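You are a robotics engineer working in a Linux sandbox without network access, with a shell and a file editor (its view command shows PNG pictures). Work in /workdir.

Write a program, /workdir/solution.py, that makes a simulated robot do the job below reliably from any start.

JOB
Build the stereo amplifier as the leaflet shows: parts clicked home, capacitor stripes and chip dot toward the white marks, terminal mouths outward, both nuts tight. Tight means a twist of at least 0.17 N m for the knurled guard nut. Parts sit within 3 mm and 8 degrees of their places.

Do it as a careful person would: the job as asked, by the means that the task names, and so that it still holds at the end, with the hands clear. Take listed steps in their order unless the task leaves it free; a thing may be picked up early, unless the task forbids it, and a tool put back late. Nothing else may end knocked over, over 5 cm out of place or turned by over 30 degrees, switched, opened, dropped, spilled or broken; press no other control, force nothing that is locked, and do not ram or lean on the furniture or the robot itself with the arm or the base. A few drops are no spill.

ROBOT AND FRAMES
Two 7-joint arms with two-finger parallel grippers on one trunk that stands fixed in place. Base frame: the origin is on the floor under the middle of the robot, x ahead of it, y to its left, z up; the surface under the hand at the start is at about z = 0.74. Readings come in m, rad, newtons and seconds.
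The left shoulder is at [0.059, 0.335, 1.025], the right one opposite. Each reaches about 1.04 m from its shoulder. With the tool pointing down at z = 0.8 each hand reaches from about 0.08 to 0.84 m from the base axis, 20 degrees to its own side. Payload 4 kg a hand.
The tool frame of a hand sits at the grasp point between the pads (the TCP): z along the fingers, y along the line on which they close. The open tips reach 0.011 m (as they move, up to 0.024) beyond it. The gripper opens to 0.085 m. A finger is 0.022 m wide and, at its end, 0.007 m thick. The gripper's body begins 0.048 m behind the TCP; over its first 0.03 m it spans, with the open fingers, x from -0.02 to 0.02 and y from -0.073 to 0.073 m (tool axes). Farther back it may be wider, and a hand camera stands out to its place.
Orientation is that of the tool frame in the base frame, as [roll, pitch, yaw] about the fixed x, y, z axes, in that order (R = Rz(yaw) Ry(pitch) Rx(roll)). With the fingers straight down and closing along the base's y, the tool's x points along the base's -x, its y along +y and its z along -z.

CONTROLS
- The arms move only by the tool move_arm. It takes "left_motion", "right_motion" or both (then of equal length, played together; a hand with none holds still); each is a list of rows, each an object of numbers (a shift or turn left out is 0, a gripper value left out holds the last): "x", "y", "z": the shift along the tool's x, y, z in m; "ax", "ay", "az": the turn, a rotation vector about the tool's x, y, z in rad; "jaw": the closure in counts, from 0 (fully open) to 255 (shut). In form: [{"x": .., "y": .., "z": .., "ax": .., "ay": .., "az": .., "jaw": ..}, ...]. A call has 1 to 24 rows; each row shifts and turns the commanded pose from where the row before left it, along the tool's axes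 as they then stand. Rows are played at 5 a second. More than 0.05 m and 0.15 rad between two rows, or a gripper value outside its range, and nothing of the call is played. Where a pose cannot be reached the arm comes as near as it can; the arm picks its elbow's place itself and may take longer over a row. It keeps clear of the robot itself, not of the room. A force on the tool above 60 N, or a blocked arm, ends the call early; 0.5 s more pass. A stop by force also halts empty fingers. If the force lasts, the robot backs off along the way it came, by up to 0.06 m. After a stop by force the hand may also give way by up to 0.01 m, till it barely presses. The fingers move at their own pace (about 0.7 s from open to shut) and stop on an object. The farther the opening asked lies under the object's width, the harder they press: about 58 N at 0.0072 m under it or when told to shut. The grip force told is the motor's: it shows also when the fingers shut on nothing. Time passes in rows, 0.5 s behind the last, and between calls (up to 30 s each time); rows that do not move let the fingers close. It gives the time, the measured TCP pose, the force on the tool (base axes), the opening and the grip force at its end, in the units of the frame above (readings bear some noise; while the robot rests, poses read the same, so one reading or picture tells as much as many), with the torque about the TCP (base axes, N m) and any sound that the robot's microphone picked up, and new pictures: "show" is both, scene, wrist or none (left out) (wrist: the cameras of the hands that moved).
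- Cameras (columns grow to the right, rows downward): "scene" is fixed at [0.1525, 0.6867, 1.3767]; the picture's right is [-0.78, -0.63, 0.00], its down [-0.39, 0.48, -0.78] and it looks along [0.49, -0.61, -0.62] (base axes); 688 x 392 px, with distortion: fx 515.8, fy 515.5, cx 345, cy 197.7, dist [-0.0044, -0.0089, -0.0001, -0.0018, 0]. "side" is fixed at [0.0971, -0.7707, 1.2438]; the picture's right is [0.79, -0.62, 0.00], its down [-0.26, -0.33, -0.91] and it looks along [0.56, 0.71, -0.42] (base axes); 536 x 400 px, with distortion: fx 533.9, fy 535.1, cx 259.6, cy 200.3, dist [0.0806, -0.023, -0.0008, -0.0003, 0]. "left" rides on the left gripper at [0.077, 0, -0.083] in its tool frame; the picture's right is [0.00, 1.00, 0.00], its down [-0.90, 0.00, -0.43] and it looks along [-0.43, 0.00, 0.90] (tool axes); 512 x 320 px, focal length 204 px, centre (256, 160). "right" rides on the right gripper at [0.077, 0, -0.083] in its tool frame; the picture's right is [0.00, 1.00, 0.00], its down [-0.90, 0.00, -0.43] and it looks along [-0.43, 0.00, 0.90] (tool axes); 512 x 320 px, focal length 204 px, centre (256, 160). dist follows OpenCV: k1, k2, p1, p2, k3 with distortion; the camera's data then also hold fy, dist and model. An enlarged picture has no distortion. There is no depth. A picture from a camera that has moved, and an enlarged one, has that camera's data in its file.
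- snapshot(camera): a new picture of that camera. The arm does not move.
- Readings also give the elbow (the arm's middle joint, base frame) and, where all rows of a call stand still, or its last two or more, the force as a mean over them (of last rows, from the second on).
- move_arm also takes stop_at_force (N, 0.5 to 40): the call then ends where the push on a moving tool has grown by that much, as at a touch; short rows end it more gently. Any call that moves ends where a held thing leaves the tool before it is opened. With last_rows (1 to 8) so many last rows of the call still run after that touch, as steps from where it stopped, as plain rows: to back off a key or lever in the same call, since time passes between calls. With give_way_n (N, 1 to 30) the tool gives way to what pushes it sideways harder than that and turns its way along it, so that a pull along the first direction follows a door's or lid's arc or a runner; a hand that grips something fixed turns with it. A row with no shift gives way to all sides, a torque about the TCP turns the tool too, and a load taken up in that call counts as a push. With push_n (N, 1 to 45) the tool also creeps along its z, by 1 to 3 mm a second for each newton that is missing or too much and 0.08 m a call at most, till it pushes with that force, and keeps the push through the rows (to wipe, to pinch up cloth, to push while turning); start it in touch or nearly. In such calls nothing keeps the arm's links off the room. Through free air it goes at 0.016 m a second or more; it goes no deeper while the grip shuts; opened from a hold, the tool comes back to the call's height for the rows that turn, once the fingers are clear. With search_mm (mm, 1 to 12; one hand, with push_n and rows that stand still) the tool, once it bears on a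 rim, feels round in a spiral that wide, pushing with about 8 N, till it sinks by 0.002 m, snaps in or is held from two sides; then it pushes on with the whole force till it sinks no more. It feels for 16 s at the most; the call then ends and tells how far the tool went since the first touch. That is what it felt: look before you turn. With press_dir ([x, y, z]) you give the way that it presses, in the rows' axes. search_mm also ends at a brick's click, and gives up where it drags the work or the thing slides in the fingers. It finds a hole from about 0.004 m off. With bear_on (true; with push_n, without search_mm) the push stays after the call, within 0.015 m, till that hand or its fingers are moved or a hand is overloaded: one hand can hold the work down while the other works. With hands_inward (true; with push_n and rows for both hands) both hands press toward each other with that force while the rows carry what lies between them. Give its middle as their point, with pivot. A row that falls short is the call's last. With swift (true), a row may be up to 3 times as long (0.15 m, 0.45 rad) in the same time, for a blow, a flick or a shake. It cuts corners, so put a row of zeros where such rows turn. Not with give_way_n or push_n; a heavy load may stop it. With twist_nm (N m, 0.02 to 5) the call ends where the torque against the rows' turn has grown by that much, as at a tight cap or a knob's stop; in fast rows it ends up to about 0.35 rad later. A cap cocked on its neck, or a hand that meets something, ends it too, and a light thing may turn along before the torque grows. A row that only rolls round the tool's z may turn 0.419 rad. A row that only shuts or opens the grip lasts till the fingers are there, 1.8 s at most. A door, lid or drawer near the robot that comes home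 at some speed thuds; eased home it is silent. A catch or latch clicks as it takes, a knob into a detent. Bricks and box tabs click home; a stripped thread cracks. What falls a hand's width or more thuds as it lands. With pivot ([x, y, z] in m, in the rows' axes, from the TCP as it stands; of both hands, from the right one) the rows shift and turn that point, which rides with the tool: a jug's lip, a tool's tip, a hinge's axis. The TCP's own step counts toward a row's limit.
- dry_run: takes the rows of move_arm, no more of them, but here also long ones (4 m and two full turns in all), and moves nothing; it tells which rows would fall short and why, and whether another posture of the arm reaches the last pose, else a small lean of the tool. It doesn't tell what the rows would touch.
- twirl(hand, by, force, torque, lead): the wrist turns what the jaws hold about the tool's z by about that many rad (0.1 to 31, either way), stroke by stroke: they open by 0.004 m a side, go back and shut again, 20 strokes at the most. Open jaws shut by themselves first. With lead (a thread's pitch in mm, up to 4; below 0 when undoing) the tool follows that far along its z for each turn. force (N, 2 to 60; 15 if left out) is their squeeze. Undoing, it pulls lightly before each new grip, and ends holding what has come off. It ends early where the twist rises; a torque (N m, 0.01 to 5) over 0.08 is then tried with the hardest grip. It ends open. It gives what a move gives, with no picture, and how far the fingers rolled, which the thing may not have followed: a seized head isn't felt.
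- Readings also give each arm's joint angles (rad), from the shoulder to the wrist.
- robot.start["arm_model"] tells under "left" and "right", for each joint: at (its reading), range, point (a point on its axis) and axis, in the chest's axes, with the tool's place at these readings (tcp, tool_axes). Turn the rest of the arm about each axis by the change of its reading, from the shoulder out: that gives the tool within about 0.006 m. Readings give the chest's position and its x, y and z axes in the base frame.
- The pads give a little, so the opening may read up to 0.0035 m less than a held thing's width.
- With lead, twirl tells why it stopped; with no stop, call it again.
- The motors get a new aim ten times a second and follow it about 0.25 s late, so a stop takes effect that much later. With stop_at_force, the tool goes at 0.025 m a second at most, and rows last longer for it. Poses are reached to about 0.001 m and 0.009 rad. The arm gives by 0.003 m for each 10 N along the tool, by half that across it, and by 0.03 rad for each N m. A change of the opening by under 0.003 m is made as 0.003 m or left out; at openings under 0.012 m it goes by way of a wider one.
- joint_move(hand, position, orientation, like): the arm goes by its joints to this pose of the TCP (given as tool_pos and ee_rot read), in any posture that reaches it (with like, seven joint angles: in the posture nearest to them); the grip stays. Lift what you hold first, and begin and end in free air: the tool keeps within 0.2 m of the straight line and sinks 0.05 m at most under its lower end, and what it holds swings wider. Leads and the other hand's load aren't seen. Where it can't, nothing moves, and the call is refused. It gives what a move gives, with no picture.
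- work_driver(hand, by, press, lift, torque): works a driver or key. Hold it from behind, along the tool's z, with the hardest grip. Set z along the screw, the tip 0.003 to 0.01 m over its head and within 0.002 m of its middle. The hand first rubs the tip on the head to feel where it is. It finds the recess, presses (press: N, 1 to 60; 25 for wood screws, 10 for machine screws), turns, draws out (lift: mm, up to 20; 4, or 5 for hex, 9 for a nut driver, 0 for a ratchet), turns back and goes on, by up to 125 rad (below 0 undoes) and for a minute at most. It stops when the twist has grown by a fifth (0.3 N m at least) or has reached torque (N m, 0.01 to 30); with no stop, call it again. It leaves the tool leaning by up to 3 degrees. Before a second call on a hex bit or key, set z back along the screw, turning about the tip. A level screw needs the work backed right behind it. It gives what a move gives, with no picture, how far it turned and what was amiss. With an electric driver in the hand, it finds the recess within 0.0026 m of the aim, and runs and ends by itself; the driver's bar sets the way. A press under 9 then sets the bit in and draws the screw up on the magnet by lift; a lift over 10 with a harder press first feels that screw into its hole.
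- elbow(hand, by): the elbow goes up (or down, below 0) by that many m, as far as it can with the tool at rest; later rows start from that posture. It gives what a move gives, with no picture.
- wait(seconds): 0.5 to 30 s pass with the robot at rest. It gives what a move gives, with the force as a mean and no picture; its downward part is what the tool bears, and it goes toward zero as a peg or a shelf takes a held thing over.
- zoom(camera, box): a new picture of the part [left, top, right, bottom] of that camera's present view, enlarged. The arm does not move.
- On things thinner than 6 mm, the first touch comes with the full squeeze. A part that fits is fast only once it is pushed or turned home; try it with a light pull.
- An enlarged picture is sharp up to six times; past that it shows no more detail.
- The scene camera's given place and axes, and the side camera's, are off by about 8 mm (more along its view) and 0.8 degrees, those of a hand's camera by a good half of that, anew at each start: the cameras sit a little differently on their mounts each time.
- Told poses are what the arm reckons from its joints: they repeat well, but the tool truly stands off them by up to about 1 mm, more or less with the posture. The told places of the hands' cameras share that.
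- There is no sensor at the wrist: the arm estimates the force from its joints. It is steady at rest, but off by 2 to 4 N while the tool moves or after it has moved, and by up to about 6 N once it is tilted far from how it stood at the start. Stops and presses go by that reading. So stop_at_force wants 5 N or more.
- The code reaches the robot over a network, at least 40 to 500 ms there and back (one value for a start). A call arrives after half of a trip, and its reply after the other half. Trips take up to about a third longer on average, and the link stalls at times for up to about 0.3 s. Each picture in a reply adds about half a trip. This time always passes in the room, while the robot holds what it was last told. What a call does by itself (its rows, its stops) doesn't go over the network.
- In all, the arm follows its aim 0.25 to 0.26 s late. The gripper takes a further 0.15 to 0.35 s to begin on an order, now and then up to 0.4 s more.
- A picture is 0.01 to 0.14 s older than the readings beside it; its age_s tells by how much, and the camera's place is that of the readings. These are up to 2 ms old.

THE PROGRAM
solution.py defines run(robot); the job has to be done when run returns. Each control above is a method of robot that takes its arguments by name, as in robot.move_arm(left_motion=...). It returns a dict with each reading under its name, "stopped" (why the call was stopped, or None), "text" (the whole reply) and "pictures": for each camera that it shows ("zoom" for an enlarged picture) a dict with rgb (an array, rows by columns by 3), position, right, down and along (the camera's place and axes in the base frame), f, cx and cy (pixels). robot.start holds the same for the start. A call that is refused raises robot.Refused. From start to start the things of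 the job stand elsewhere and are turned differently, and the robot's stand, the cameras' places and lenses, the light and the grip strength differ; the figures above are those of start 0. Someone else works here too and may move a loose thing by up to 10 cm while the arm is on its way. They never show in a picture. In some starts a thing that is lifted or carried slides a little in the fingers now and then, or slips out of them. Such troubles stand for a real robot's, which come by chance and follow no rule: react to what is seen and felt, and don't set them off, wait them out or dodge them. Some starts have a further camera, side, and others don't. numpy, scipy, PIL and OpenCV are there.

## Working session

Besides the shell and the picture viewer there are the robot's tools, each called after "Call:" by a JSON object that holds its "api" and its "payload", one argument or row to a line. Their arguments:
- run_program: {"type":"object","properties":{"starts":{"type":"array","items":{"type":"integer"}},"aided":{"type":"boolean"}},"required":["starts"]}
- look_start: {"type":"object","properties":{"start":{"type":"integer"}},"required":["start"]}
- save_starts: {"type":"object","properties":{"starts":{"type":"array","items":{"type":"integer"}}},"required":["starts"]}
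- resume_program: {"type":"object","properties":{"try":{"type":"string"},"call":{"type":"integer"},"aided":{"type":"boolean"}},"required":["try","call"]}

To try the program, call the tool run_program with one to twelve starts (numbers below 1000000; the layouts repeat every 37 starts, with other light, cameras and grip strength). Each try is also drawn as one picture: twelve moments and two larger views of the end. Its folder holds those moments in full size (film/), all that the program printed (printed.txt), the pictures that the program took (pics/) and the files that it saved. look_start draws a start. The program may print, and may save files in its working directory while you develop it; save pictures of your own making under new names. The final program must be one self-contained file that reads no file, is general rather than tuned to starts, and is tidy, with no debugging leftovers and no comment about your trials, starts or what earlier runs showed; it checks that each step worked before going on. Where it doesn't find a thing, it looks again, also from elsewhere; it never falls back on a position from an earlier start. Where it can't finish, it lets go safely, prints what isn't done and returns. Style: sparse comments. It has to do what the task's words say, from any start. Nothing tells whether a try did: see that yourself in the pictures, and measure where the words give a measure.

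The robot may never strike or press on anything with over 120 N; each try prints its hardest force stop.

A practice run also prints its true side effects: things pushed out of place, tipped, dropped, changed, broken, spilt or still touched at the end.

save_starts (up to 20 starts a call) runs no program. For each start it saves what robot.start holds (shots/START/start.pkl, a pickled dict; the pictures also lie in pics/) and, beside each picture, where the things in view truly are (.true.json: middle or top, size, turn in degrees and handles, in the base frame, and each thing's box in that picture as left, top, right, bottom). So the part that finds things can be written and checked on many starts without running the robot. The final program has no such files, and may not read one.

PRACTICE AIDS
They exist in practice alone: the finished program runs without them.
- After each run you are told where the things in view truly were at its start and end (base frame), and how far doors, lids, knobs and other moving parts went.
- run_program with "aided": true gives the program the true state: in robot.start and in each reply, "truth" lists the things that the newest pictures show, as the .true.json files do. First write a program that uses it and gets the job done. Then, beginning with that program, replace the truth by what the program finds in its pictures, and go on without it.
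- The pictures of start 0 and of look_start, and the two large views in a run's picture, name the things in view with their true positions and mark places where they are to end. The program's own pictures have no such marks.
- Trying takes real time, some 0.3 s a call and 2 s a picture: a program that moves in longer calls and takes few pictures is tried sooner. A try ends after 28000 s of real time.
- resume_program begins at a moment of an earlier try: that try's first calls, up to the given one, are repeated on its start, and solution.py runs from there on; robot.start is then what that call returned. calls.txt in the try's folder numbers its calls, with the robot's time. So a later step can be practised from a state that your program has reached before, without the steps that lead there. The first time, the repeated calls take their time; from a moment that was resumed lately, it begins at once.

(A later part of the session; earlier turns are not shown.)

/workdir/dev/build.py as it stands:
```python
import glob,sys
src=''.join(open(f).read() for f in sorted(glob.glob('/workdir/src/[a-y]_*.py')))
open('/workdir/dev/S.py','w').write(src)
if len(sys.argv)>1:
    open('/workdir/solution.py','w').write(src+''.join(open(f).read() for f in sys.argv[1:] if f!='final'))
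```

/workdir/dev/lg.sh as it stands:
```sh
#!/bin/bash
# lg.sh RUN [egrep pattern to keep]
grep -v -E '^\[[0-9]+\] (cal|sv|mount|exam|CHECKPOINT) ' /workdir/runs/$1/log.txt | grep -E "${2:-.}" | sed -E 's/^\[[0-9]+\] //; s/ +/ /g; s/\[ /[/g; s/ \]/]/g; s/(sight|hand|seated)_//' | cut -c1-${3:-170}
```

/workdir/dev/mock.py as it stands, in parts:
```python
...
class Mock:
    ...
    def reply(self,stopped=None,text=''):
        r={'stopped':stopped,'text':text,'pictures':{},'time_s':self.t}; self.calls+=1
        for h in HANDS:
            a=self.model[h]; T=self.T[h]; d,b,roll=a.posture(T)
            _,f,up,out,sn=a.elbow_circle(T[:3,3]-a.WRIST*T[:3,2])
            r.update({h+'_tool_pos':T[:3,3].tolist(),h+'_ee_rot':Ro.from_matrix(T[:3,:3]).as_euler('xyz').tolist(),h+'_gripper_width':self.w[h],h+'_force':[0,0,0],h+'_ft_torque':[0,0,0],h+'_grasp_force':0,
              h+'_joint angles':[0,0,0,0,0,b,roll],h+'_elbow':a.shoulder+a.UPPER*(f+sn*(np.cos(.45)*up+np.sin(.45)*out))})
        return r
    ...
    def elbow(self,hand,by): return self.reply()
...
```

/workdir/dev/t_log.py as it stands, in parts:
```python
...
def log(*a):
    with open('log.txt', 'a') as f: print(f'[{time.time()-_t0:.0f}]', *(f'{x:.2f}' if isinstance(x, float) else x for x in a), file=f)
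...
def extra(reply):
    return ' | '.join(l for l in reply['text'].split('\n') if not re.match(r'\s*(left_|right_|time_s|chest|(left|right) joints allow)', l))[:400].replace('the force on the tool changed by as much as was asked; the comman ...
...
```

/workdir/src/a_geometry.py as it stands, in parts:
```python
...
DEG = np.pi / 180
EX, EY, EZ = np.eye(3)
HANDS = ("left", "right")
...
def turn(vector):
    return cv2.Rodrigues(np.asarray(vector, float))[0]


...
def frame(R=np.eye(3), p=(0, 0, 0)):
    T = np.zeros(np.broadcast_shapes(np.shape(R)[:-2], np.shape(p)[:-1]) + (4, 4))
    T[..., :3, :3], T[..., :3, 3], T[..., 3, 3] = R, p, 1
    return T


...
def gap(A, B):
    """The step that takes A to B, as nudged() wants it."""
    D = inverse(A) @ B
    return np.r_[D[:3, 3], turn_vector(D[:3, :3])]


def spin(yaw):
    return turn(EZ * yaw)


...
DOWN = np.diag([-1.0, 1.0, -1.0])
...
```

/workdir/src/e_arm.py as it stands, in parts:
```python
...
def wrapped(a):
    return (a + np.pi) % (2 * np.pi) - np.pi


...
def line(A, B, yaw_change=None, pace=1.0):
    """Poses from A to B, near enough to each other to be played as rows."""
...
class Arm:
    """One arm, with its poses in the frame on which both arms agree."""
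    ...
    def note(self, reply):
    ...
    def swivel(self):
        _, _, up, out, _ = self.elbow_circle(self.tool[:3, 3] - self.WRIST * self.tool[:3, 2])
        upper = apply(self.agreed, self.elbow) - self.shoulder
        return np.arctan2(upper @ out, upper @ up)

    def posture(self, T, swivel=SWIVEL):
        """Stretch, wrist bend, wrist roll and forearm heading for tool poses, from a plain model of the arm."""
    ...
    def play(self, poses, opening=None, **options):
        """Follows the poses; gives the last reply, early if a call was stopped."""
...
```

```bash
cd /workdir; dev/lg.sh 013_start8 . 210 | tail -n +231 | grep -v SHORT; grep CHECKPOINT runs/013_start8/log.txt
```

```text
seated 011 0.86 19.44 [0.1 0.1 -1.] [-0.3 -0.3 -0.]
== PLAN sleeve right 0 0 2.25 True [-25.8 -359.9 -5.9] [48. -97. 0.]
sight 016 0.86 75.84 [0.7 0.2 0.] [0. -0. -0.1]
down False 26.59 [0.1 -0.5 0.3] [0.7 0.6 1.5]
grip 12.90 13.00 [0.9 0.4 0.] [-0. -0.1 -0.3 1.7 -3.1 -2.3]
hand 032 0.91 8.57 [0. -0.1 -0.3] [0.5 -0.3 -0.] 12.90
hand 033 0.64 -44.59 [-0.3 -0.1 0.3] [0. -0. -0.] 12.90
board 0.79 568 [1.2 -0.1 1.2] [-0.3 0. 0.1]
touch [-0.9 0.1 57.] rim 59.00 [-0.3 2. -0.2] stopped in row 4 (right hand): touch
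 push 10 {'search_mm': 3} [46.8 -97.5 52.2] F [3.5 2.2 2.9] the right tool went since the first touch: [0.0003, 0.0, -0.0324] | stopped in row 6 (right hand): it sank and bears again, or is held from two sides;
 push 2 {} [46.8 -97.5 52.2] F [-0.2 0.8 1.9] 
searched [-2.3 -0.7 0.2]
pushed False [-2.3 -0.7 0.2]
board 0.82 292 [0.8 -0.2 1.] [-0. 0.2 0.1]
seated 012 0.91 37.90 [0.2 0.4 2.2] [-0.3 -0.1 0.1]
== PLAN guard plate left 10 10 2.44 True [136.1 45.9 -4.7] [48. 0. 42.]
sight 017 0.90 142.73 [-0.9 -1. 0.3] [0.3 -0.2 0.1]
down False 9.12 [-1.7 0.8 -1.9] [-0.9 -1.3 0.9]
grip 45.90 46.00 [-0.4 -0.3 0.2] [-0.2 0.3 -0.5 3.4 -3.6 -5.]
hand 034 0.88 77.73 [-0.3 0. 0.5] [-0.1 0.8 0.3] 45.90
hand 035 0.87 86.53 [-0.2 0.1 -0.2] [-0. -0.3 -0.2] 45.90
board 0.82 514 [-0.1 0.1 -0.3] [-0.2 0.5 -0.]
touch [0.3 -0.3 1.1] rim 17.00 [-0.5 -1. 0.8] stopped in row 6 (left hand): touch
pushed False [0.3 -0.3 1.1]
board 0.76 829 [-0.3 -0. -0.3] [-0.2 0.3 0.]
seated 013 0.89 137.32 [0.4 -1.2 2.6] [-0.1 0.5 -0.]
== PLAN nut left 0 0 3.86 True [-35.5 -180.9 -12.4] [48. 97. 47.]
sight 018 0.80 36.53 [-0.3 -0.3 0.] [0. -0. 5.7]
down False 3.27 [-0.7 0.5 -0.4] [0.1 -1. 2.]
grip 20.40 22.00 [-0.9 0.3 0.2] [-0.2 -0.1 0.1 1.2 4.1 -1.]
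hand 036 0.70 16.14 [-0.6 0.1 -0.] [0. 2.7 -0.] 20.40
hand 037 0.60 6.17 [-0.1 0.1 0.1] [0. 0.1 -0.] 20.40
board 0.78 421 [-0.5 -0.8 0.4] [0.1 -0.2 0.1]
touch [0.8 -0.6 4.5] rim 12.00 [0.7 -1.4 -1.6] stopped in row 4 (left hand): touch
pushed False [0.8 -0.6 4.5]
 push 6 {} [47.3 97.4 79.2] F [0.7 -0.9 4.5] 
twirl [0.4 -0.6 3.7] [-0.6 -0.8 1.2] 2.68 None fingers rolled: 14.661 | strokes: 6
twirl [0.9 -1.8 2.7] [-0.3 -0.7 0.9] 2.67 None fingers rolled: 15.708 | strokes: 6
twirl [1.4 -1.6 1.7] [-1.1 -1.2 0.3] 0.46 the twist at the wrist rose to the torque asked for fingers rolled: 7.645 | strokes: 5 | stopped: the twist at the wrist rose to the torque asked for
board 0.73 354 [-0.4 -0.7 0.1] [-0. 0. 0.]
seated 014 0.76 33.80 [0. -0. -0.1] [-0.3 -0.1 0.4]
== PLAN nut right 0 0 3.03 True [110.6 -169.2 -12.2] [48. -97. 47.]
sight 019 0.07 -434.92 [-1.4 -2.9 -0.] [0. 0. -0.2]
GONE the nut isn't where it was [111.3 -167.9 60.3] 28.50
search ['nut'] [0.1 -0.2 -0.]
== PLAN nut right 0 0 3.03 True [24.4 -176.6 -13.4] [48. -97. 47.]
sight 020 0.83 39.56 [0.6 -0.9 0.1] [-0.1 0. -1.1]
down False 3.27 [-0.5 1.6 0.6] [1.1 0.3 2.4]
grip 21.60 22.00 [0.3 1. -0.] [0.2 0.1 -0.6 3.7 -3.1 -3.8]
hand 038 0.72 21.33 [-0.9 -0.2 -0.3] [-0.1 2.1 -0.] 21.60
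GONE the part slipped out [28.9 -164.9 102.3] 10.80
search ['nut'] [0. -0.2 0.1]
== PLAN nut left 60 -30 6.09 False [-6.9 -164.1 -13.5] [-198.5 83.9 -17.3]
sight 021 0.78 38.83 [-0.9 0.4 -0.] [-0.1 -0.1 1.6]
down True 1.19 [2.7 0.4 0.3] [-2.1 -2. 3.8]
grip 20.40 22.00 [-2. -2.5 2.6] [0.4 -0.5 -0.8 4. 2.5 -4.]
hand 039 0.73 28.93 [-0.1 0.1 0.8] [0. -0.7 0.] 20.40
hand 040 0.76 35.34 [-0.3 0.1 0.6] [-0. 1.6 -0.] 20.40
put True [0.3 0.1 -0.5] [-0.1 -0.8 0.6]
== PLAN nut right -30 60 5.06 False [-199.8 90.1 -17.7] [-200. 90. -28.]
sight 022 0.77 31.47 [0.6 -0.6 -0.1] [0.1 -2.9 -0.]
down True 1.59 [-2.4 0.1 0.] [1.9 0.1 1.7]
grip 20.40 22.00 [0.9 0.6 0.7] [0.7 -0.4 0.3 -3.2 2.3 -3.1]
hand 041 0.70 18.65 [-0.3 -0.2 0.7] [-0. -0.2 -0.] 20.40
hand 042 0.78 22.74 [-0.1 0. 0.6] [-0. -4. 0.] 20.40
put True [-0.2 0.8 1.3] [2.1 2.5 1.5]
== PLAN nut right 0 0 3.03 True [-200.2 90.8 -20.5] [48. -97. 47.]
sight 023 0.77 33.95 [1.2 0.4 -0.1] [0. -0. 3.]
down False 3.27 [-0. 0.6 -0.1] [1. 0.7 0.2]
grip 20.40 22.00 [0.3 1.2 0.4] [-0. -0.2 0.1 7. -2.9 -0.5]
hand 043 0.81 24.96 [-0.7 -0.2 0.2] [0. 1.3 0.] 20.40
hand 044 0.82 24.06 [-0.6 -0.1 -0.5] [0. -1. -0.] 20.40
board 0.73 188 [0.3 -0.2 0.4] [-0. 0. 0.1]
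touch [-0.1 -0.1 10.4] rim 12.00 [-0.2 0.8 0.5] stopped in row 4 (right hand): touch
pushed False [-0.1 -0.1 10.4]
 push 6 {} [47. -96.7 77.8] F [-0.1 1.2 2.6] 
twirl [-1.6 -1.4 0.8] [1. 1.1 0.8] -2.98 None fingers rolled: 17.104 | strokes: 6
twirl [-1.2 -0.9 -1.2] [1.9 0.4 1.2] -2.85 None fingers rolled: 15.533 | strokes: 6
twirl [-1.4 -1.2 -1.5] [1.7 1. -0.] -1.13 the twist at the wrist rose to the torque asked for fingers rolled: 5.166 | strokes: 5 | stopped: the twist at the wrist rose to the torque asked for
board 0.76 358 [-0.6 -1.2 0.2] [0.1 0. 0.1]
seated 015 0.79 21.36 [-0. -0.1 -0.1] [-2.1 -1.3 -0.4]
== PLAN volume knob left 0 0 2.21 True [-208.5 -101.3 -20.1] [-50. -31. 7.]
sight 024 0.75 66.19 [-0.6 0.7 -0.1] [-0. -0.2 1.8]
down True 1.79 [0.8 -0.1 0.9] [-2. -2. 1.6]
grip 28.80 29.00 [-1.3 -1.6 -0.8] [0.2 -0.2 0.2 0.9 3.6 -3.]
hand 045 0.63 59.14 [-0.5 0.1 2.1] [0.1 0.3 0.] 28.80
hand 046 0.79 87.72 [-1. 0.2 1.3] [-0.1 -1.4 -0.] 28.80
board 0.72 488 [-0.4 -0.3 0.7] [0.1 0. -0.]
touch [1.3 -0. 4.2] rim 10.00 [1.7 -1.9 -1.6] stopped in row 5 (left hand): touch
 push 14 {} [-50.3 -31.5 32.8] F [5. -4. 7.] 
 push 25 {} [-50.6 -31.5 32.3] F [4.7 -2.7 21.8] 
 push 2 {} [-50.4 -31.6 32.6] F [5.8 -4.9 4.3] 
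pushed False [1.3 0. -3.]
board 0.70 523 [-0.6 -0.4 0.8] [0. -0.2 0.]
seated 016 0.78 90.43 [0.8 0.1 -2.5] [0.2 -0.4 0.1]
press left [-0.1 -0. -0.2]
 push 20 {} [-50.4 -31. 48.9] F [-0.3 -0.6 16.9] 
 push 33 {} [-50.1 -30.6 47.8] F [0.8 -0.5 30.7] heard: snap
 push 2 {} [-49.6 -31. 48.] F [-0.7 -1. 8.9] 
pressed True [0.4 -0. -1.4]
== PLAN tone knob right 0 0 2.30 True [-87.5 -237.9 -10.3] [-50. 75. 7.]
sight 025 0.78 53.69 [1.2 -1.3 -0.1] [-0. 0.1 3.8]
down False 2.05 [0.9 -1.4 -1.9] [-1.7 -0.3 7.5]
grip 20.40 20.60 [0.6 2. -0.5] [0.2 0.4 -0.2 3. -3. 0.1]
hand 047 0.65 30.89 [-0.3 -0.1 -0.1] [0. -5.3 0.] 20.40
hand 048 0.51 15.40 [-0.2 -0. -0.] [-0. 0.2 0.] 20.40
board 0.55 327 [0.5 0.3 0.7] [-0. 0. -0.]
touch [-0.3 -0.2 10.4] rim 10.00 [0.8 0.8 -0.4] stopped in row 4 (right hand): touch
 push 22 {'search_mm': 3} [-51.4 74.3 32.9] F [0.6 0.3 8.] the right tool went since the first touch: [-0.0016, -0.0001, -0.0109] | heard: snap | stopped in row 6 (right hand): it sank and bears again, or is he
 push 2 {} [-51.4 74.3 32.8] F [2.9 0.8 1.2] 
searched [-2.1 -0.1 -0.4]
pushed True [-2.1 -0.1 -0.4]
board 0.69 306 [0.4 0.2 0.8] [-0. 0. -0.1]
seated 017 0.76 42.19 [-0. -0.4 -1.] [-0. -0.1 0.6]
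== PLAN tone knob right -26 60 5.72 False [167.6 -345.8 -17.2] [-200. -100. -28.]
sight 026 0.82 63.60 [-0.4 0.4 0.1] [0.3 -0.2 0.]
down True 1.72 [0.3 1.1 0.1] [-0.6 3.4 3.1]
grip 20.70 20.60 [0.9 0.3 -0.3] [0.2 0. -0.1 -3.6 -0.2 1.8]
hand 049 0.75 48.30 [-0.6 -0.1 0.7] [-0. 0.9 -0.] 20.70
hand 050 0.84 58.00 [-0.9 -0.1 0.9] [-0.1 -0.2 -0.1] 20.70
put True [-0. -0.1 2.1] [0.1 3.5 1.2]
== PLAN tone knob left 0 0 2.30 True [-200.1 -100.1 -17.6] [-50. 25. 7.]
sight 027 0.75 54.20 [0.6 0.4 -0.3] [-0. 0.1 -2.]
down True 2.05 [1.3 1. -2.3] [-0.5 -0.8 -0.1]
grip 20.70 20.60 [-0.6 -0.5 -0.3] [-0.1 0.1 0. -0.4 -0.9 -3.1]
hand 051 0.76 46.03 [0.1 0.1 1.] [-0. 0.1 0.] 20.70
hand 052 0.47 16.89 [0.3 0. -0.1] [0. -0.1 -0.] 20.70
board 0.74 277 [-0.4 -0.4 0.7] [-0.2 -0. -0.1]
touch [0.5 -0.5 0.1] rim 10.00 [0.3 -0.7 0.7] stopped in row 5 (left hand): touch
 push 14 {} [-50. 24. 34.] F [0.1 0.6 12.5] 
 push 25 {} [-49.9 24.2 33.] F [0.9 0.4 23.2] heard: snap
 push 2 {} [-49.7 24. 32.9] F [2.3 -1.3 5.3] 
pushed True [0.7 -0.5 -1.2]
board 0.70 353 [-0.6 -0.3 0.4] [-0.2 -0.2 -0.]
seated 018 0.61 36.78 [0.2 0. -0.8] [0.6 0.9 -0.6]
[388] CHECKPOINT p0 time 504.60
[471] CHECKPOINT p1 time 560.20
[574] CHECKPOINT p2 time 622.90
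[789] CHECKPOINT p3 time 719.40
[902] CHECKPOINT p4 time 806.30
[1007] CHECKPOINT p5 time 879.80
[1063] CHECKPOINT p6 time 920.90
[1123] CHECKPOINT p7 time 962.00
[1224] CHECKPOINT p8 time 1042.60
[1334] CHECKPOINT p9 time 1131.40
[1429] CHECKPOINT p10 time 1195.50
[1494] CHECKPOINT p11 time 1242.40
[1572] CHECKPOINT p12 time 1294.00
[1623] CHECKPOINT p13 time 1329.60
[2045] CHECKPOINT p14 time 1558.60
[2820] CHECKPOINT p15 time 1927.10
[2935] CHECKPOINT p16 time 1987.80
[3030] CHECKPOINT p17 time 2033.70
[3155] CHECKPOINT p18 time 2113.70
```

```bash
cd /workdir; ls runs/013_start8 | head -30; ls runs/013_start8/pics | head; ls runs/013_start8/film; head -20 runs/013_start8/calls.txt | cut -c1-200; wc -l runs/013_start8/calls.txt; ls runs/003_start0 runs/003_start0/pics runs/004_start0 runs/004_start0/pics | head -60
```

```text
calls.txt
close_001.pkl
close_002.pkl
close_003.pkl
close_004.pkl
close_005.pkl
close_006.pkl
film
film.png
hand_001.pkl
hand_002.pkl
hand_003.pkl
hand_004.pkl
hand_005.pkl
hand_006.pkl
hand_007.pkl
hand_008.pkl
hand_009.pkl
hand_010.pkl
hand_011.pkl
hand_012.pkl
hand_013.pkl
hand_014.pkl
hand_015.pkl
hand_016.pkl
hand_017.pkl
hand_018.pkl
hand_019.pkl
hand_020.pkl
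hand_021.pkl
1005_zoom.json
1005_zoom.png
1009_zoom.json
1009_zoom.png
1018_zoom.json
1018_zoom.png
1028_zoom.json
1028_zoom.png
1038_zoom.json
1038_zoom.png
00_0s.png
01_49s.png
02_110s.png
03_174s.png
04_269s.png
05_421s.png
06_649s.png
07_806s.png
08_994s.png
09_1229s.png
10_1668s.png
11_2120s.png
1 0.1 s snapshot
2 0.3 s snapshot
3 0.5 s dry_run
4 4.1 s move_arm
5 5.7 s move_arm
6 6.8 s wait
7 6.9 s zoom
8 7.7 s dry_run
9 10.3 s move_arm
10 11.4 s wait
11 11.5 s zoom
12 11.8 s dry_run
13 12.8 s move_arm
14 13.9 s wait
15 14.0 s zoom
16 14.3 s dry_run
17 17.3 s move_arm
18 18.4 s wait
19 18.5 s zoom
20 18.7 s dry_run
1279 runs/013_start8/calls.txt
runs/003_start0:
board0.pkl
board0.png
board1.pkl
board1.png
calls.txt
film
film.png
leaf0.pkl
leaf0.png
leaf_00.pkl
leaf_00.png
leaf_01.pkl
leaf_01.png
leaf_10.pkl
leaf_10.png
leaf_11.pkl
leaf_11.png
leaf_side.pkl
leaf_side.png
pics
printed.txt
solution.py

runs/003_start0/pics:
000_left.json
000_left.png
000_right.json
000_right.png
000_scene.json
000_scene.png
000_side.json
000_side.png
001_zoom.json
001_zoom.png
004_right.json
004_right.png
005_zoom.json
005_zoom.png
006_zoom.json
006_zoom.png
007_zoom.json
007_zoom.png
008_zoom.json
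008_zoom.png
011_right.json
011_right.png
012_zoom.json
012_zoom.png

runs/004_start0:
calls.txt
film
film.png
p00_sleeve_0.pkl
p00_sleeve_0.png
p00_sleeve_1.pkl
p00_sleeve_1.png
p00_sleeve_2.pkl
p00_sleeve_2.png
```

```bash
cd /workdir/runs/003_start0; python3 -c "
import cv2,numpy as np
ims=[cv2.imread(f'leaf_{a}.png') for a in ('00','01','10','11')]
print([i.shape for i in ims])
m=np.vstack([np.hstack(ims[:2]),np.hstack(ims[2:])])
cv2.imwrite('/tmp/a.png',cv2.resize(m,None,fx=1.5,fy=1.5,interpolation=cv2.INTER_CUBIC))"
```

```text
[(320, 512, 3), (320, 512, 3), (320, 512, 3), (320, 512, 3)]
```

View /tmp/a.png

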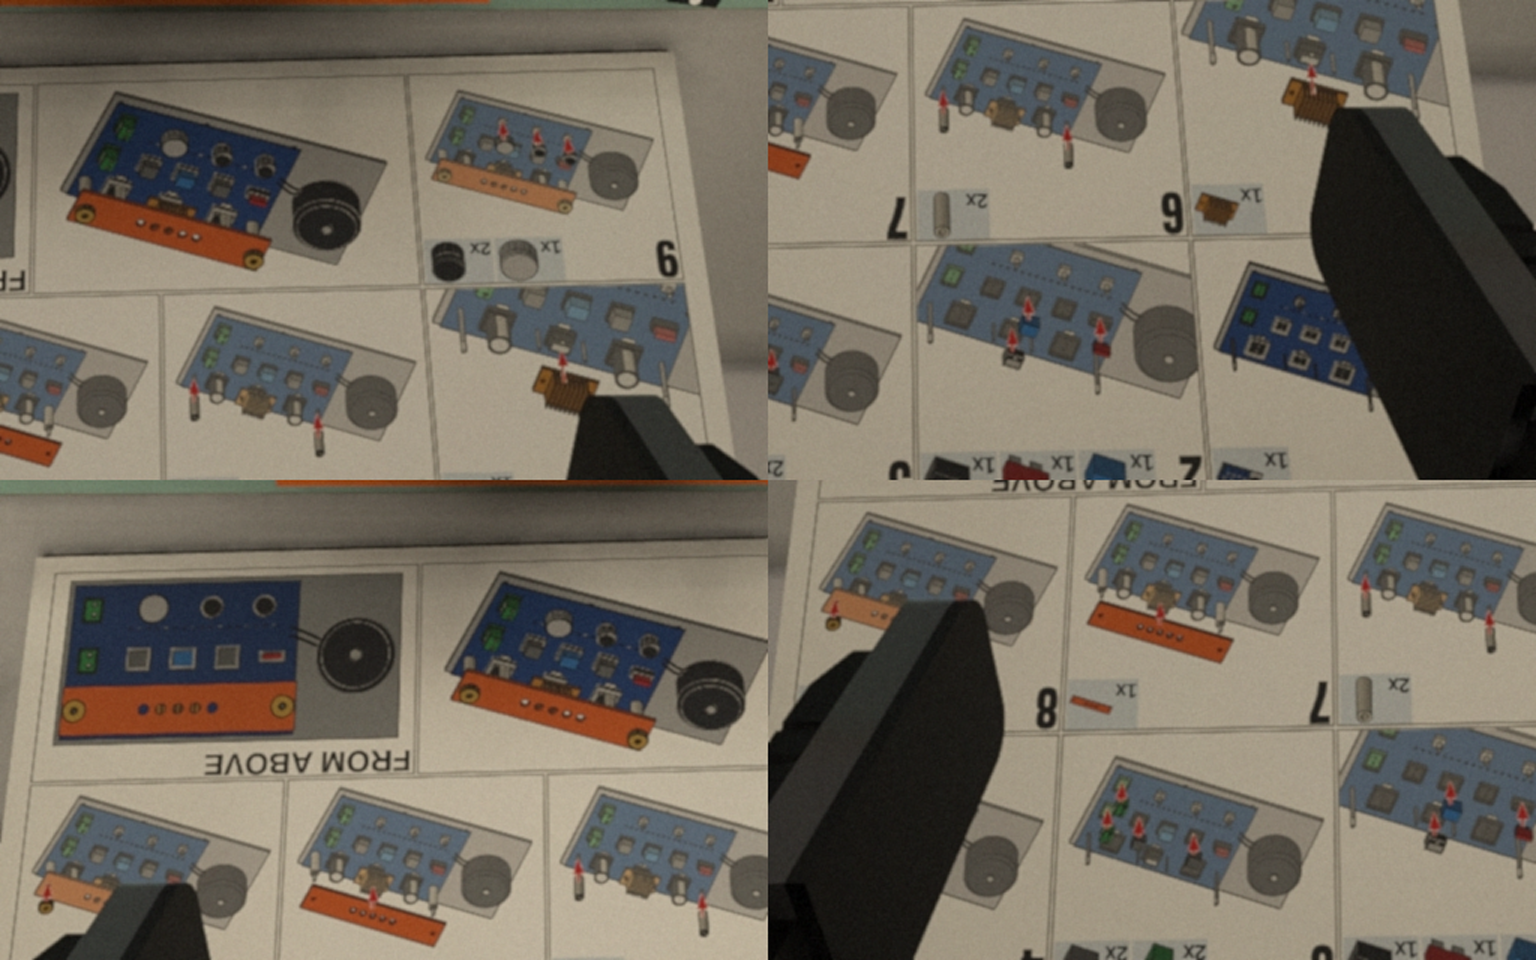

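```bash
cd /workdir/dev; cat > t_jm.py <<'EOF'

def run(robot):
    np.set_printoptions(precision=2)
    for hand in HANDS:
        a = Arm(robot, hand); q0 = a.joints.copy()
        def jm(T, like, tag):
            t = a.reply['time_s']
            try:
                r = a.note(robot.joint_move(hand=hand, position=T[:3, 3].tolist(), orientation=Rotation.from_matrix(T[:3, :3]).as_euler('xyz').tolist(), like=list(map(float, like))))
                a.aim = a.tool
                log(hand, tag, 'ok', a.joints, 'swivel', a.swivel(), 'dt', r['time_s'] - t, gap(T, a.tool) * 1e3, extra(r))
            except robot.Refused as e:
                log(hand, tag, 'REFUSED', str(e)[:300])
        def flip(q):
            q = q.copy(); q[4] = wrapped(q[4] + np.pi); q[5] *= -1; q[6] = wrapped(q[6] + np.pi); return q
        def go(T, tag):
            a.play(line(a.aim, T)); log(hand, tag, a.joints, 'swivel', a.swivel(), np.array(a.posture(T, a.swivel())), extra(a.reply))
        log(hand, q0, a.swivel(), a.shoulder)
        home = frame(spin(a.side * 1.2) @ DOWN, a.shoulder + [0.36, -0.03 * a.side, 0.02])
        go(home, 'home'); qh = a.joints.copy()
        jm(home, flip(qh), 'flip at home')
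        jm(home, qh, 'unflip at home')
        for lean in (40, 60, 80):
            T = frame(turn(-EY * lean * DEG) @ home[:3, :3], home[:3, 3] + [0.15, 0, 0])
            go(T, f'lean {lean}')
            q = a.joints.copy()
            jm(T, flip(q), 'flip')
            if a.joints[5] * q[5] < 0:
                if lean > 50:
                    go(home, 'home flipped')
                    jm(home, qh, 'unflip at home')
                jm(T, q, 'unflip')
        go(home, 'home')
        jm(home, qh, 'reset')
        a.note(robot.elbow(hand=hand, by=-0.2)); log('elbow down', a.joints, a.swivel())
        jm(home, qh, 'reset')
        T = frame(spin(a.side * (1.2 + 3.0)) @ DOWN, home[:3, 3]); q = qh.copy(); q[6] = a.posture(T)[2]
        jm(T, q, 'yaw+3')
        T = frame(spin(a.side * (-0.2)) @ DOWN, home[:3, 3]); q = qh.copy(); q[6] = a.posture(T)[2]
        jm(T, q, 'yaw back')
        go(frame(spin(a.side * 1.2) @ DOWN, a.shoulder + [0.27, a.side * 0.22, -0.02]), 'park')
EOF
python3 build.py t_log.py t_jm.py
```

```text
(no output)
```

Call:
{"api": "run_program", "payload": {
  "starts": [0]
}}

```text
start 0: the program ran to its end; ended at 264 s after 40 calls; force stops 0; side effects: none; picture: runs/014_start0/film.png
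truly, at the start (base frame, m): amplifier chassis middle [0.571, -0.05, 0.787], turned -90.0 degrees; spacer sleeve middle [0.623, -0.454, 0.761], turned -113.0 degrees; spacer sleeve middle [0.536, -0.399, 0.769], turned 8.0 degrees; heat sink middle [0.57, 0.399, 0.751], turned 2.0 degrees; guard plate middle [0.706, -0.05, 0.762], turned -90.0 degrees; amplifier chip middle [0.726, 0.138, 0.754], turned 82.0 degrees; relay middle [0.634, 0.314, 0.756], turned -11.0 degrees; blade fuse middle [0.59, 0.217, 0.751], turned 55.0 degrees; smoothing capacitor middle [0.724, 0.378, 0.751], turned -146.0 degrees; output choke middle [0.427, 0.015, 0.747], turned 133.0 degrees; terminal block middle [0.711, -0.378, 0.755], turned -114.0 degrees; small tone knob middle [0.441, -0.196, 0.748], turned -104.0 degrees; knurled guard nut middle [0.485, -0.338, 0.754], turned 131.0 degrees; smoothing capacitor middle [0.483, 0.374, 0.751], turned 8.0 degrees; output choke middle [0.42, 0.243, 0.747], turned -55.0 degrees; terminal block middle [0.525, -0.316, 0.755], turned 99.0 degrees
truly, at the end (base frame, m): amplifier chassis middle [0.571, -0.05, 0.787], turned -90.0 degrees; spacer sleeve middle [0.623, -0.454, 0.761], turned -113.0 degrees; spacer sleeve middle [0.536, -0.399, 0.769], turned 8.0 degrees; heat sink middle [0.57, 0.399, 0.751], turned 2.0 degrees; guard plate middle [0.706, -0.05, 0.762], turned -90.0 degrees; amplifier chip middle [0.726, 0.138, 0.754], turned 82.0 degrees; relay middle [0.634, 0.314, 0.756], turned -11.0 degrees; blade fuse middle [0.59, 0.217, 0.751], turned 55.0 degrees; smoothing capacitor middle [0.724, 0.378, 0.751], turned -146.0 degrees; output choke middle [0.427, 0.015, 0.747], turned 133.0 degrees; terminal block middle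 [0.711, -0.378, 0.755], turned -114.0 degrees; small tone knob middle [0.441, -0.196, 0.748], turned -104.0 degrees; knurled guard nut middle [0.485, -0.338, 0.754], turned 131.0 degrees; smoothing capacitor middle [0.483, 0.374, 0.751], turned 8.0 degrees; output choke middle [0.42, 0.243, 0.747], turned -55.0 degrees; terminal block middle [0.525, -0.316, 0.755], turned 99.0 degrees
```

```bash
cd /workdir; cut -c1-330 runs/014_start0/log.txt
```

```text
[0] left [-0.26  0.51 -0.87  1.4   0.39  1.41  2.53] 0.47 [0.06 0.34 1.02]
[2] left home [-0.47  0.18 -0.63  1.7   0.11  1.29  1.76] swivel 0.14 [0.49 1.3  1.73] 
[12] left flip at home ok [-0.46  0.18 -0.62  1.7  -3.03 -1.29 -1.39] swivel 0.14 dt 11.00 [-0.2  -0.24  0.3   1.59 -0.   -0.59] 
[24] left unflip at home ok [-0.48  0.19 -0.65  1.7   0.12  1.3   1.74] swivel 0.15 dt 14.00 [ 0.22  0.02 -0.1  -1.59  0.   -2.59] 
[26] left lean 40 [-0.42  0.13 -0.55  2.    0.38  0.36  1.53] swivel 0.09 [0.4  0.37 1.46] 
[35] left flip ok [-0.43  0.13 -0.56  2.   -2.75 -0.35 -1.62] swivel 0.09 dt 10.10 [0.   0.29 0.17 3.28 1.9  0.67] 
[44] left unflip ok [-0.37  0.13 -0.49  2.    0.36  0.35  1.55] swivel 0.08 dt 10.20 [-0.19  0.07  0.    0.29 -1.26  3.14] 
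[47] left lean 60 [ 0.78  0.11  0.76  2.37  0.05 -0.36  1.82] swivel -0.10 [ 0.3   0.36 -1.25] 
[56] left flip ok [ 0.87  0.12  0.85  2.38 -3.08  0.36 -1.34] swivel -0.11 dt 10.00 [ 0.21 -0.   -0.53  0.09 -1.27  6.03] 
[60] left home flipped [ 2.12 -0.38  1.72  1.74 -2.76 -1.36 -1.67] swivel 0.48 [0.49 1.36 1.44] 
[61] left unflip at home REFUSED it found no way there; nothing moved
[71] left unflip ok [ 0.83  0.11  0.81  2.38  0.06 -0.36  1.81] swivel -0.11 dt 11.10 [ 0.06  0.42 -0.11 -0.23 -1.03  3.83] 
[73] left lean 80 [ 0.43  0.24  0.38  2.53 -0.04 -0.86  1.87] swivel -0.09 [ 0.22  1.27 -1.27] left hand out of reach, approached as far as the arm can: row 3 (row 3: joint 4 at its end (1 is at the shoulder); short by 0.0 m and 0.105 rad)
[73] left flip REFUSED it found no way there; nothing moved
[78] left home [-2.15 -0.36 -1.79  1.69 -0.37  1.38  2.35] swivel -0.53 [0.49 1.38 2.32] 
[83] left reset ok [-0.45  0.18 -0.61  1.7   0.11  1.3   1.75] swivel 0.14 dt 5.10 [-0.2  -0.24 -0.4  -1.59 -2.   -0.59] 
[86] elbow down [-0.74  1.02 -2.04  1.69  0.94  1.9   0.75] 1.54
[90] left reset ok [-0.46  0.18 -0.62  1.7   0.11  1.29  1.75] swivel 0.14 dt 4.50 [ 0.13  0.06 -0.4  -0.59  3.   -2.59] 
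[98] left yaw+3 ok [-0.42  0.18 -0.58  1.7   0.1   1.29 -1.24] swivel 0.13 dt 9.50 [-0.45  0.02 -0.1  -0.41 -2.   -3.59] 
[109] left yaw back ok [-0.68  0.24 -0.93  1.69  0.2   1.31  3.06] swivel 0.26 dt 13.20 [-0.16 -0.27  0.3   1.6   2.   -2.41] 
[112] left park [-1.1   0.18 -0.47  1.82  0.09  1.16  2.55] swivel 0.11 [0.45 1.16 2.52] 
[112] right [-0.52  0.45 -1.03  1.53  0.39  1.38  2.61] 0.49 [ 0.06 -0.33  1.02]
[114] right home [-0.58  0.21 -0.77  1.7   0.14  1.3   1.71] swivel 0.19 [0.49 1.3  1.69] 
[126] right flip at home ok [-0.55  0.2  -0.74  1.7  -3.   -1.29 -1.41] swivel 0.17 dt 14.40 [-0.41 -0.05  0.2  -1.6  -2.   -4.41] 
[136] right unflip at home ok [-0.57  0.2  -0.77  1.7   0.15  1.3   1.71] swivel 0.19 dt 11.50 [ 0.54  0.53  0.6  -0.59  2.   -1.41] 
[138] right lean 40 [-0.51  0.14 -0.65  2.    0.43  0.37  1.48] swivel 0.11 [0.4  0.37 1.42] 
[147] right flip ok [-0.49  0.14 -0.63  2.   -2.7  -0.36 -1.67] swivel 0.10 dt 9.90 [ 0.06  0.39 -0.1   0.71 -0.47 -2.52] 
[155] right unflip ok [-0.46  0.13 -0.6   2.    0.42  0.37  1.49] swivel 0.10 dt 10.00 [ 0.29  0.09 -0.28  4.41 -2.27 -0.22] 
[159] right lean 60 [ 0.83  0.12  0.81  2.38  0.07 -0.38  1.79] swivel -0.11 [ 0.3   0.36 -1.28] 
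[169] right flip ok [ 0.94  0.12  0.94  2.38 -3.03  0.36 -1.4 ] swivel -0.13 dt 11.40 [ 0.13  0.21  0.26  2.23  1.08 -0.43] 
[175] right home flipped [ 0.87  1.23  2.46  2.01 -1.3   2.05 -3.06] swivel -2.00 [ 0.49  2.23 -3.04] right hand out of reach, approached as far as the arm can: row 5 (row 5: joint 6, 7 at its end (1 is at the shoulder); short by 0.008 m and 0.07 rad)
[188] right unflip at home ok [-0.58  0.21 -0.78  1.7   0.15  1.3   1.71] swivel 0.19 dt 14.50 [ 0.14 -0.37  0.1   3.6   4.   -2.41] 
[193] right unflip ok [ 0.81  0.11  0.78  2.38  0.05 -0.36  1.82] swivel -0.10 dt 5.70 [-0.04 -0.18 -0.26  0.6   2.7  -1.43] 
[195] right lean 80 [ 0.47  0.24  0.42  2.53 -0.04 -0.85  1.86] swivel -0.10 [ 0.22  1.26 -1.28] right hand out of reach, approached as far as the arm can: row 3 (row 3: joint 4 at its end (1 is at the shoulder); short by 0.0 m and 0.105 rad)
[195] right flip REFUSED it found no way there; nothing moved
[201] right home [-2.11 -0.4  -1.73  1.69 -0.39  1.4   2.37] swivel -0.59 [0.49 1.4  2.36] 
[205] right reset ok [-0.59  0.21 -0.79  1.7   0.15  1.3   1.71] swivel 0.20 dt 4.70 [0.3  0.33 0.   0.4  2.   2.59] 
[208] elbow down [-0.73  1.05 -2.07  1.7   0.95  1.92  0.72] 1.58
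[212] right reset ok [-0.59  0.21 -0.79  1.7   0.15  1.3   1.71] swivel 0.20 dt 4.00 [ 0.22 -0.02 -0.1   1.59  0.    2.59] 
[220] right yaw+3 ok [-0.7   0.24 -0.95  1.7   0.2   1.31 -1.34] swivel 0.26 dt 9.70 [-0.48 -0.16 -0.2  -0.41 -2.   -2.41] 
[232] right yaw back ok [-0.72  0.25 -0.97  1.7   0.21  1.31  3.05] swivel 0.27 dt 13.50 [-0.37  0.33 -0.4  -4.59 -2.01  2.4 ] 
[235] right park [-1.13  0.18 -0.51  1.82  0.1   1.16  2.53] swivel 0.12 [0.45 1.16 2.51] 
```

```bash
cd /workdir
cat dev/dv.py; free -m; nproc
```

```text
from S import *
import pickle,glob
def load(run,n): return pickle.load(open(f'/workdir/runs/{run}/{n}.pkl','rb'))
def draw(view,items,scale=2,crop=None,gamma=1):
    im=cv2.resize((255*(view.rgb[...,::-1]/255.)**gamma).astype(np.uint8),None,fx=scale,fy=scale,interpolation=cv2.INTER_CUBIC)
    for k,(shape,pose) in enumerate(items):
        e=Edges(view,shape,pose,0.6*MM)
        if not len(e.points): continue
        for p,s in zip(view.project(apply(pose,e.points)),e.support(pose)):
            cv2.circle(im,tuple(int(x) for x in np.round(((p+.5)*scale-.5)*8)),6,(0,255,0) if s>.4 else (0,0,255),-1,cv2.LINE_AA,3)
    if crop is not None:
        c=((view.project(crop[0])+.5)*scale).astype(int); r=int(crop[1]*view.scale(crop[0])*scale)
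        im=cv2.getRectSubPix(im,(2*r,2*r),tuple(map(float,c)))
    return im
def fit_params(make,p0,groups,free,iters=(1.5,1.0,0.7,0.5,0.4,0.4),sig=2.0):
    """groups: list of [views,pose]; joint GN on params and poses"""
    p={k:v+(0.0137*(1+i%3) if k in free else 0) for i,(k,v) in enumerate(p0.items())}
    for reach in iters:
        sh=make(p); alt={}
        for k in free:
            for d in (1e-3,-1e-3):
                a=make({**p,k:p[k]+d})
                if len(a.edge)==len(sh.edge): alt[k]=(a.edge-sh.edge)/d; break
        for k in free: alt.setdefault(k,0*sh.edge)
        n=len(free); A=np.eye(n)/sig**2; b=np.zeros(n); keep=[]
        for G in groups:
            G[1]=fit(G[0],sh,G[1],(reach,),prior=G[2] if len(G)>2 else None).pose
            H=np.zeros((6+n,6+n)); g=np.zeros(6+n); H[:6,:6]+=stiffness(2*MM,.15)
            if len(G)>2: H[:6,:6]+=G[2][1]
            for v in G[0]:
                e=Edges(v,sh,G[1],reach*MM)
                if not len(e.points): continue
                J=e.rates(G[1]); J=np.c_[J,np.stack([(J[:,:3]*alt[k][e.index]).sum(1) for k in free],1)]
                w=e.weights(e.misses(G[1]),reach*MM*.5); H+=J.T@(J*w[:,None]); g+=J.T@(w*e.misses(G[1]))
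            K=np.linalg.solve(H[:6,:6],np.c_[H[:6,6:],g[:6]])
            A+=H[6:,6:]-H[6:,:6]@K[:,:-1]; b+=g[6:]-H[6:,:6]@K[:,-1]; keep.append(K)
        d=np.linalg.solve(A,b)
        for k,x in zip(free,d): p[k]+=x
        for G,K in zip(groups,keep): G[1]=nudged(G[1],K[:,-1]-K[:,:-1]@d)
    sd=np.sqrt(np.diag(np.linalg.inv(A)))
    print(' '.join(f'{k}={p[k]:.2f}'+(f'(±{s:.2f})' if s>.05 else '') for k,s in zip(free,sd)))
    return p
def lview(path):
    v=View.__new__(View); v.__dict__.update(pickle.load(open(path,'rb')))
    v.screens=[(hand_screen(v.opening),v.tool)]
    return v
def mosaic(views,x0,x1,y0,y1,z=0.742,s=1400):
    j,i=np.meshgrid(np.arange(int((y1-y0)*s)),np.arange(int((x1-x0)*s)))
    X=np.stack([x1-(i+.5)/s,y1-(j+.5)/s,0*i+z],-1); out=np.zeros(X.shape,np.uint8); best=np.full(i.shape,9.)
    for v in views:
        p=v.project(X); ok=((p>0)&(p<v.size-1)).all(-1); d=np.linalg.norm(X[...,:2]-v.pose[:2,3],axis=-1); ok&=d<best
        out[ok]=sample(v.rgb,p)[ok]; best[ok]=d[ok]
    return out[...,::-1]
               total        used        free      shared  buff/cache   available
Mem:            3984         272        3795          13          81        3712
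Swap:              0           0           0
2
```

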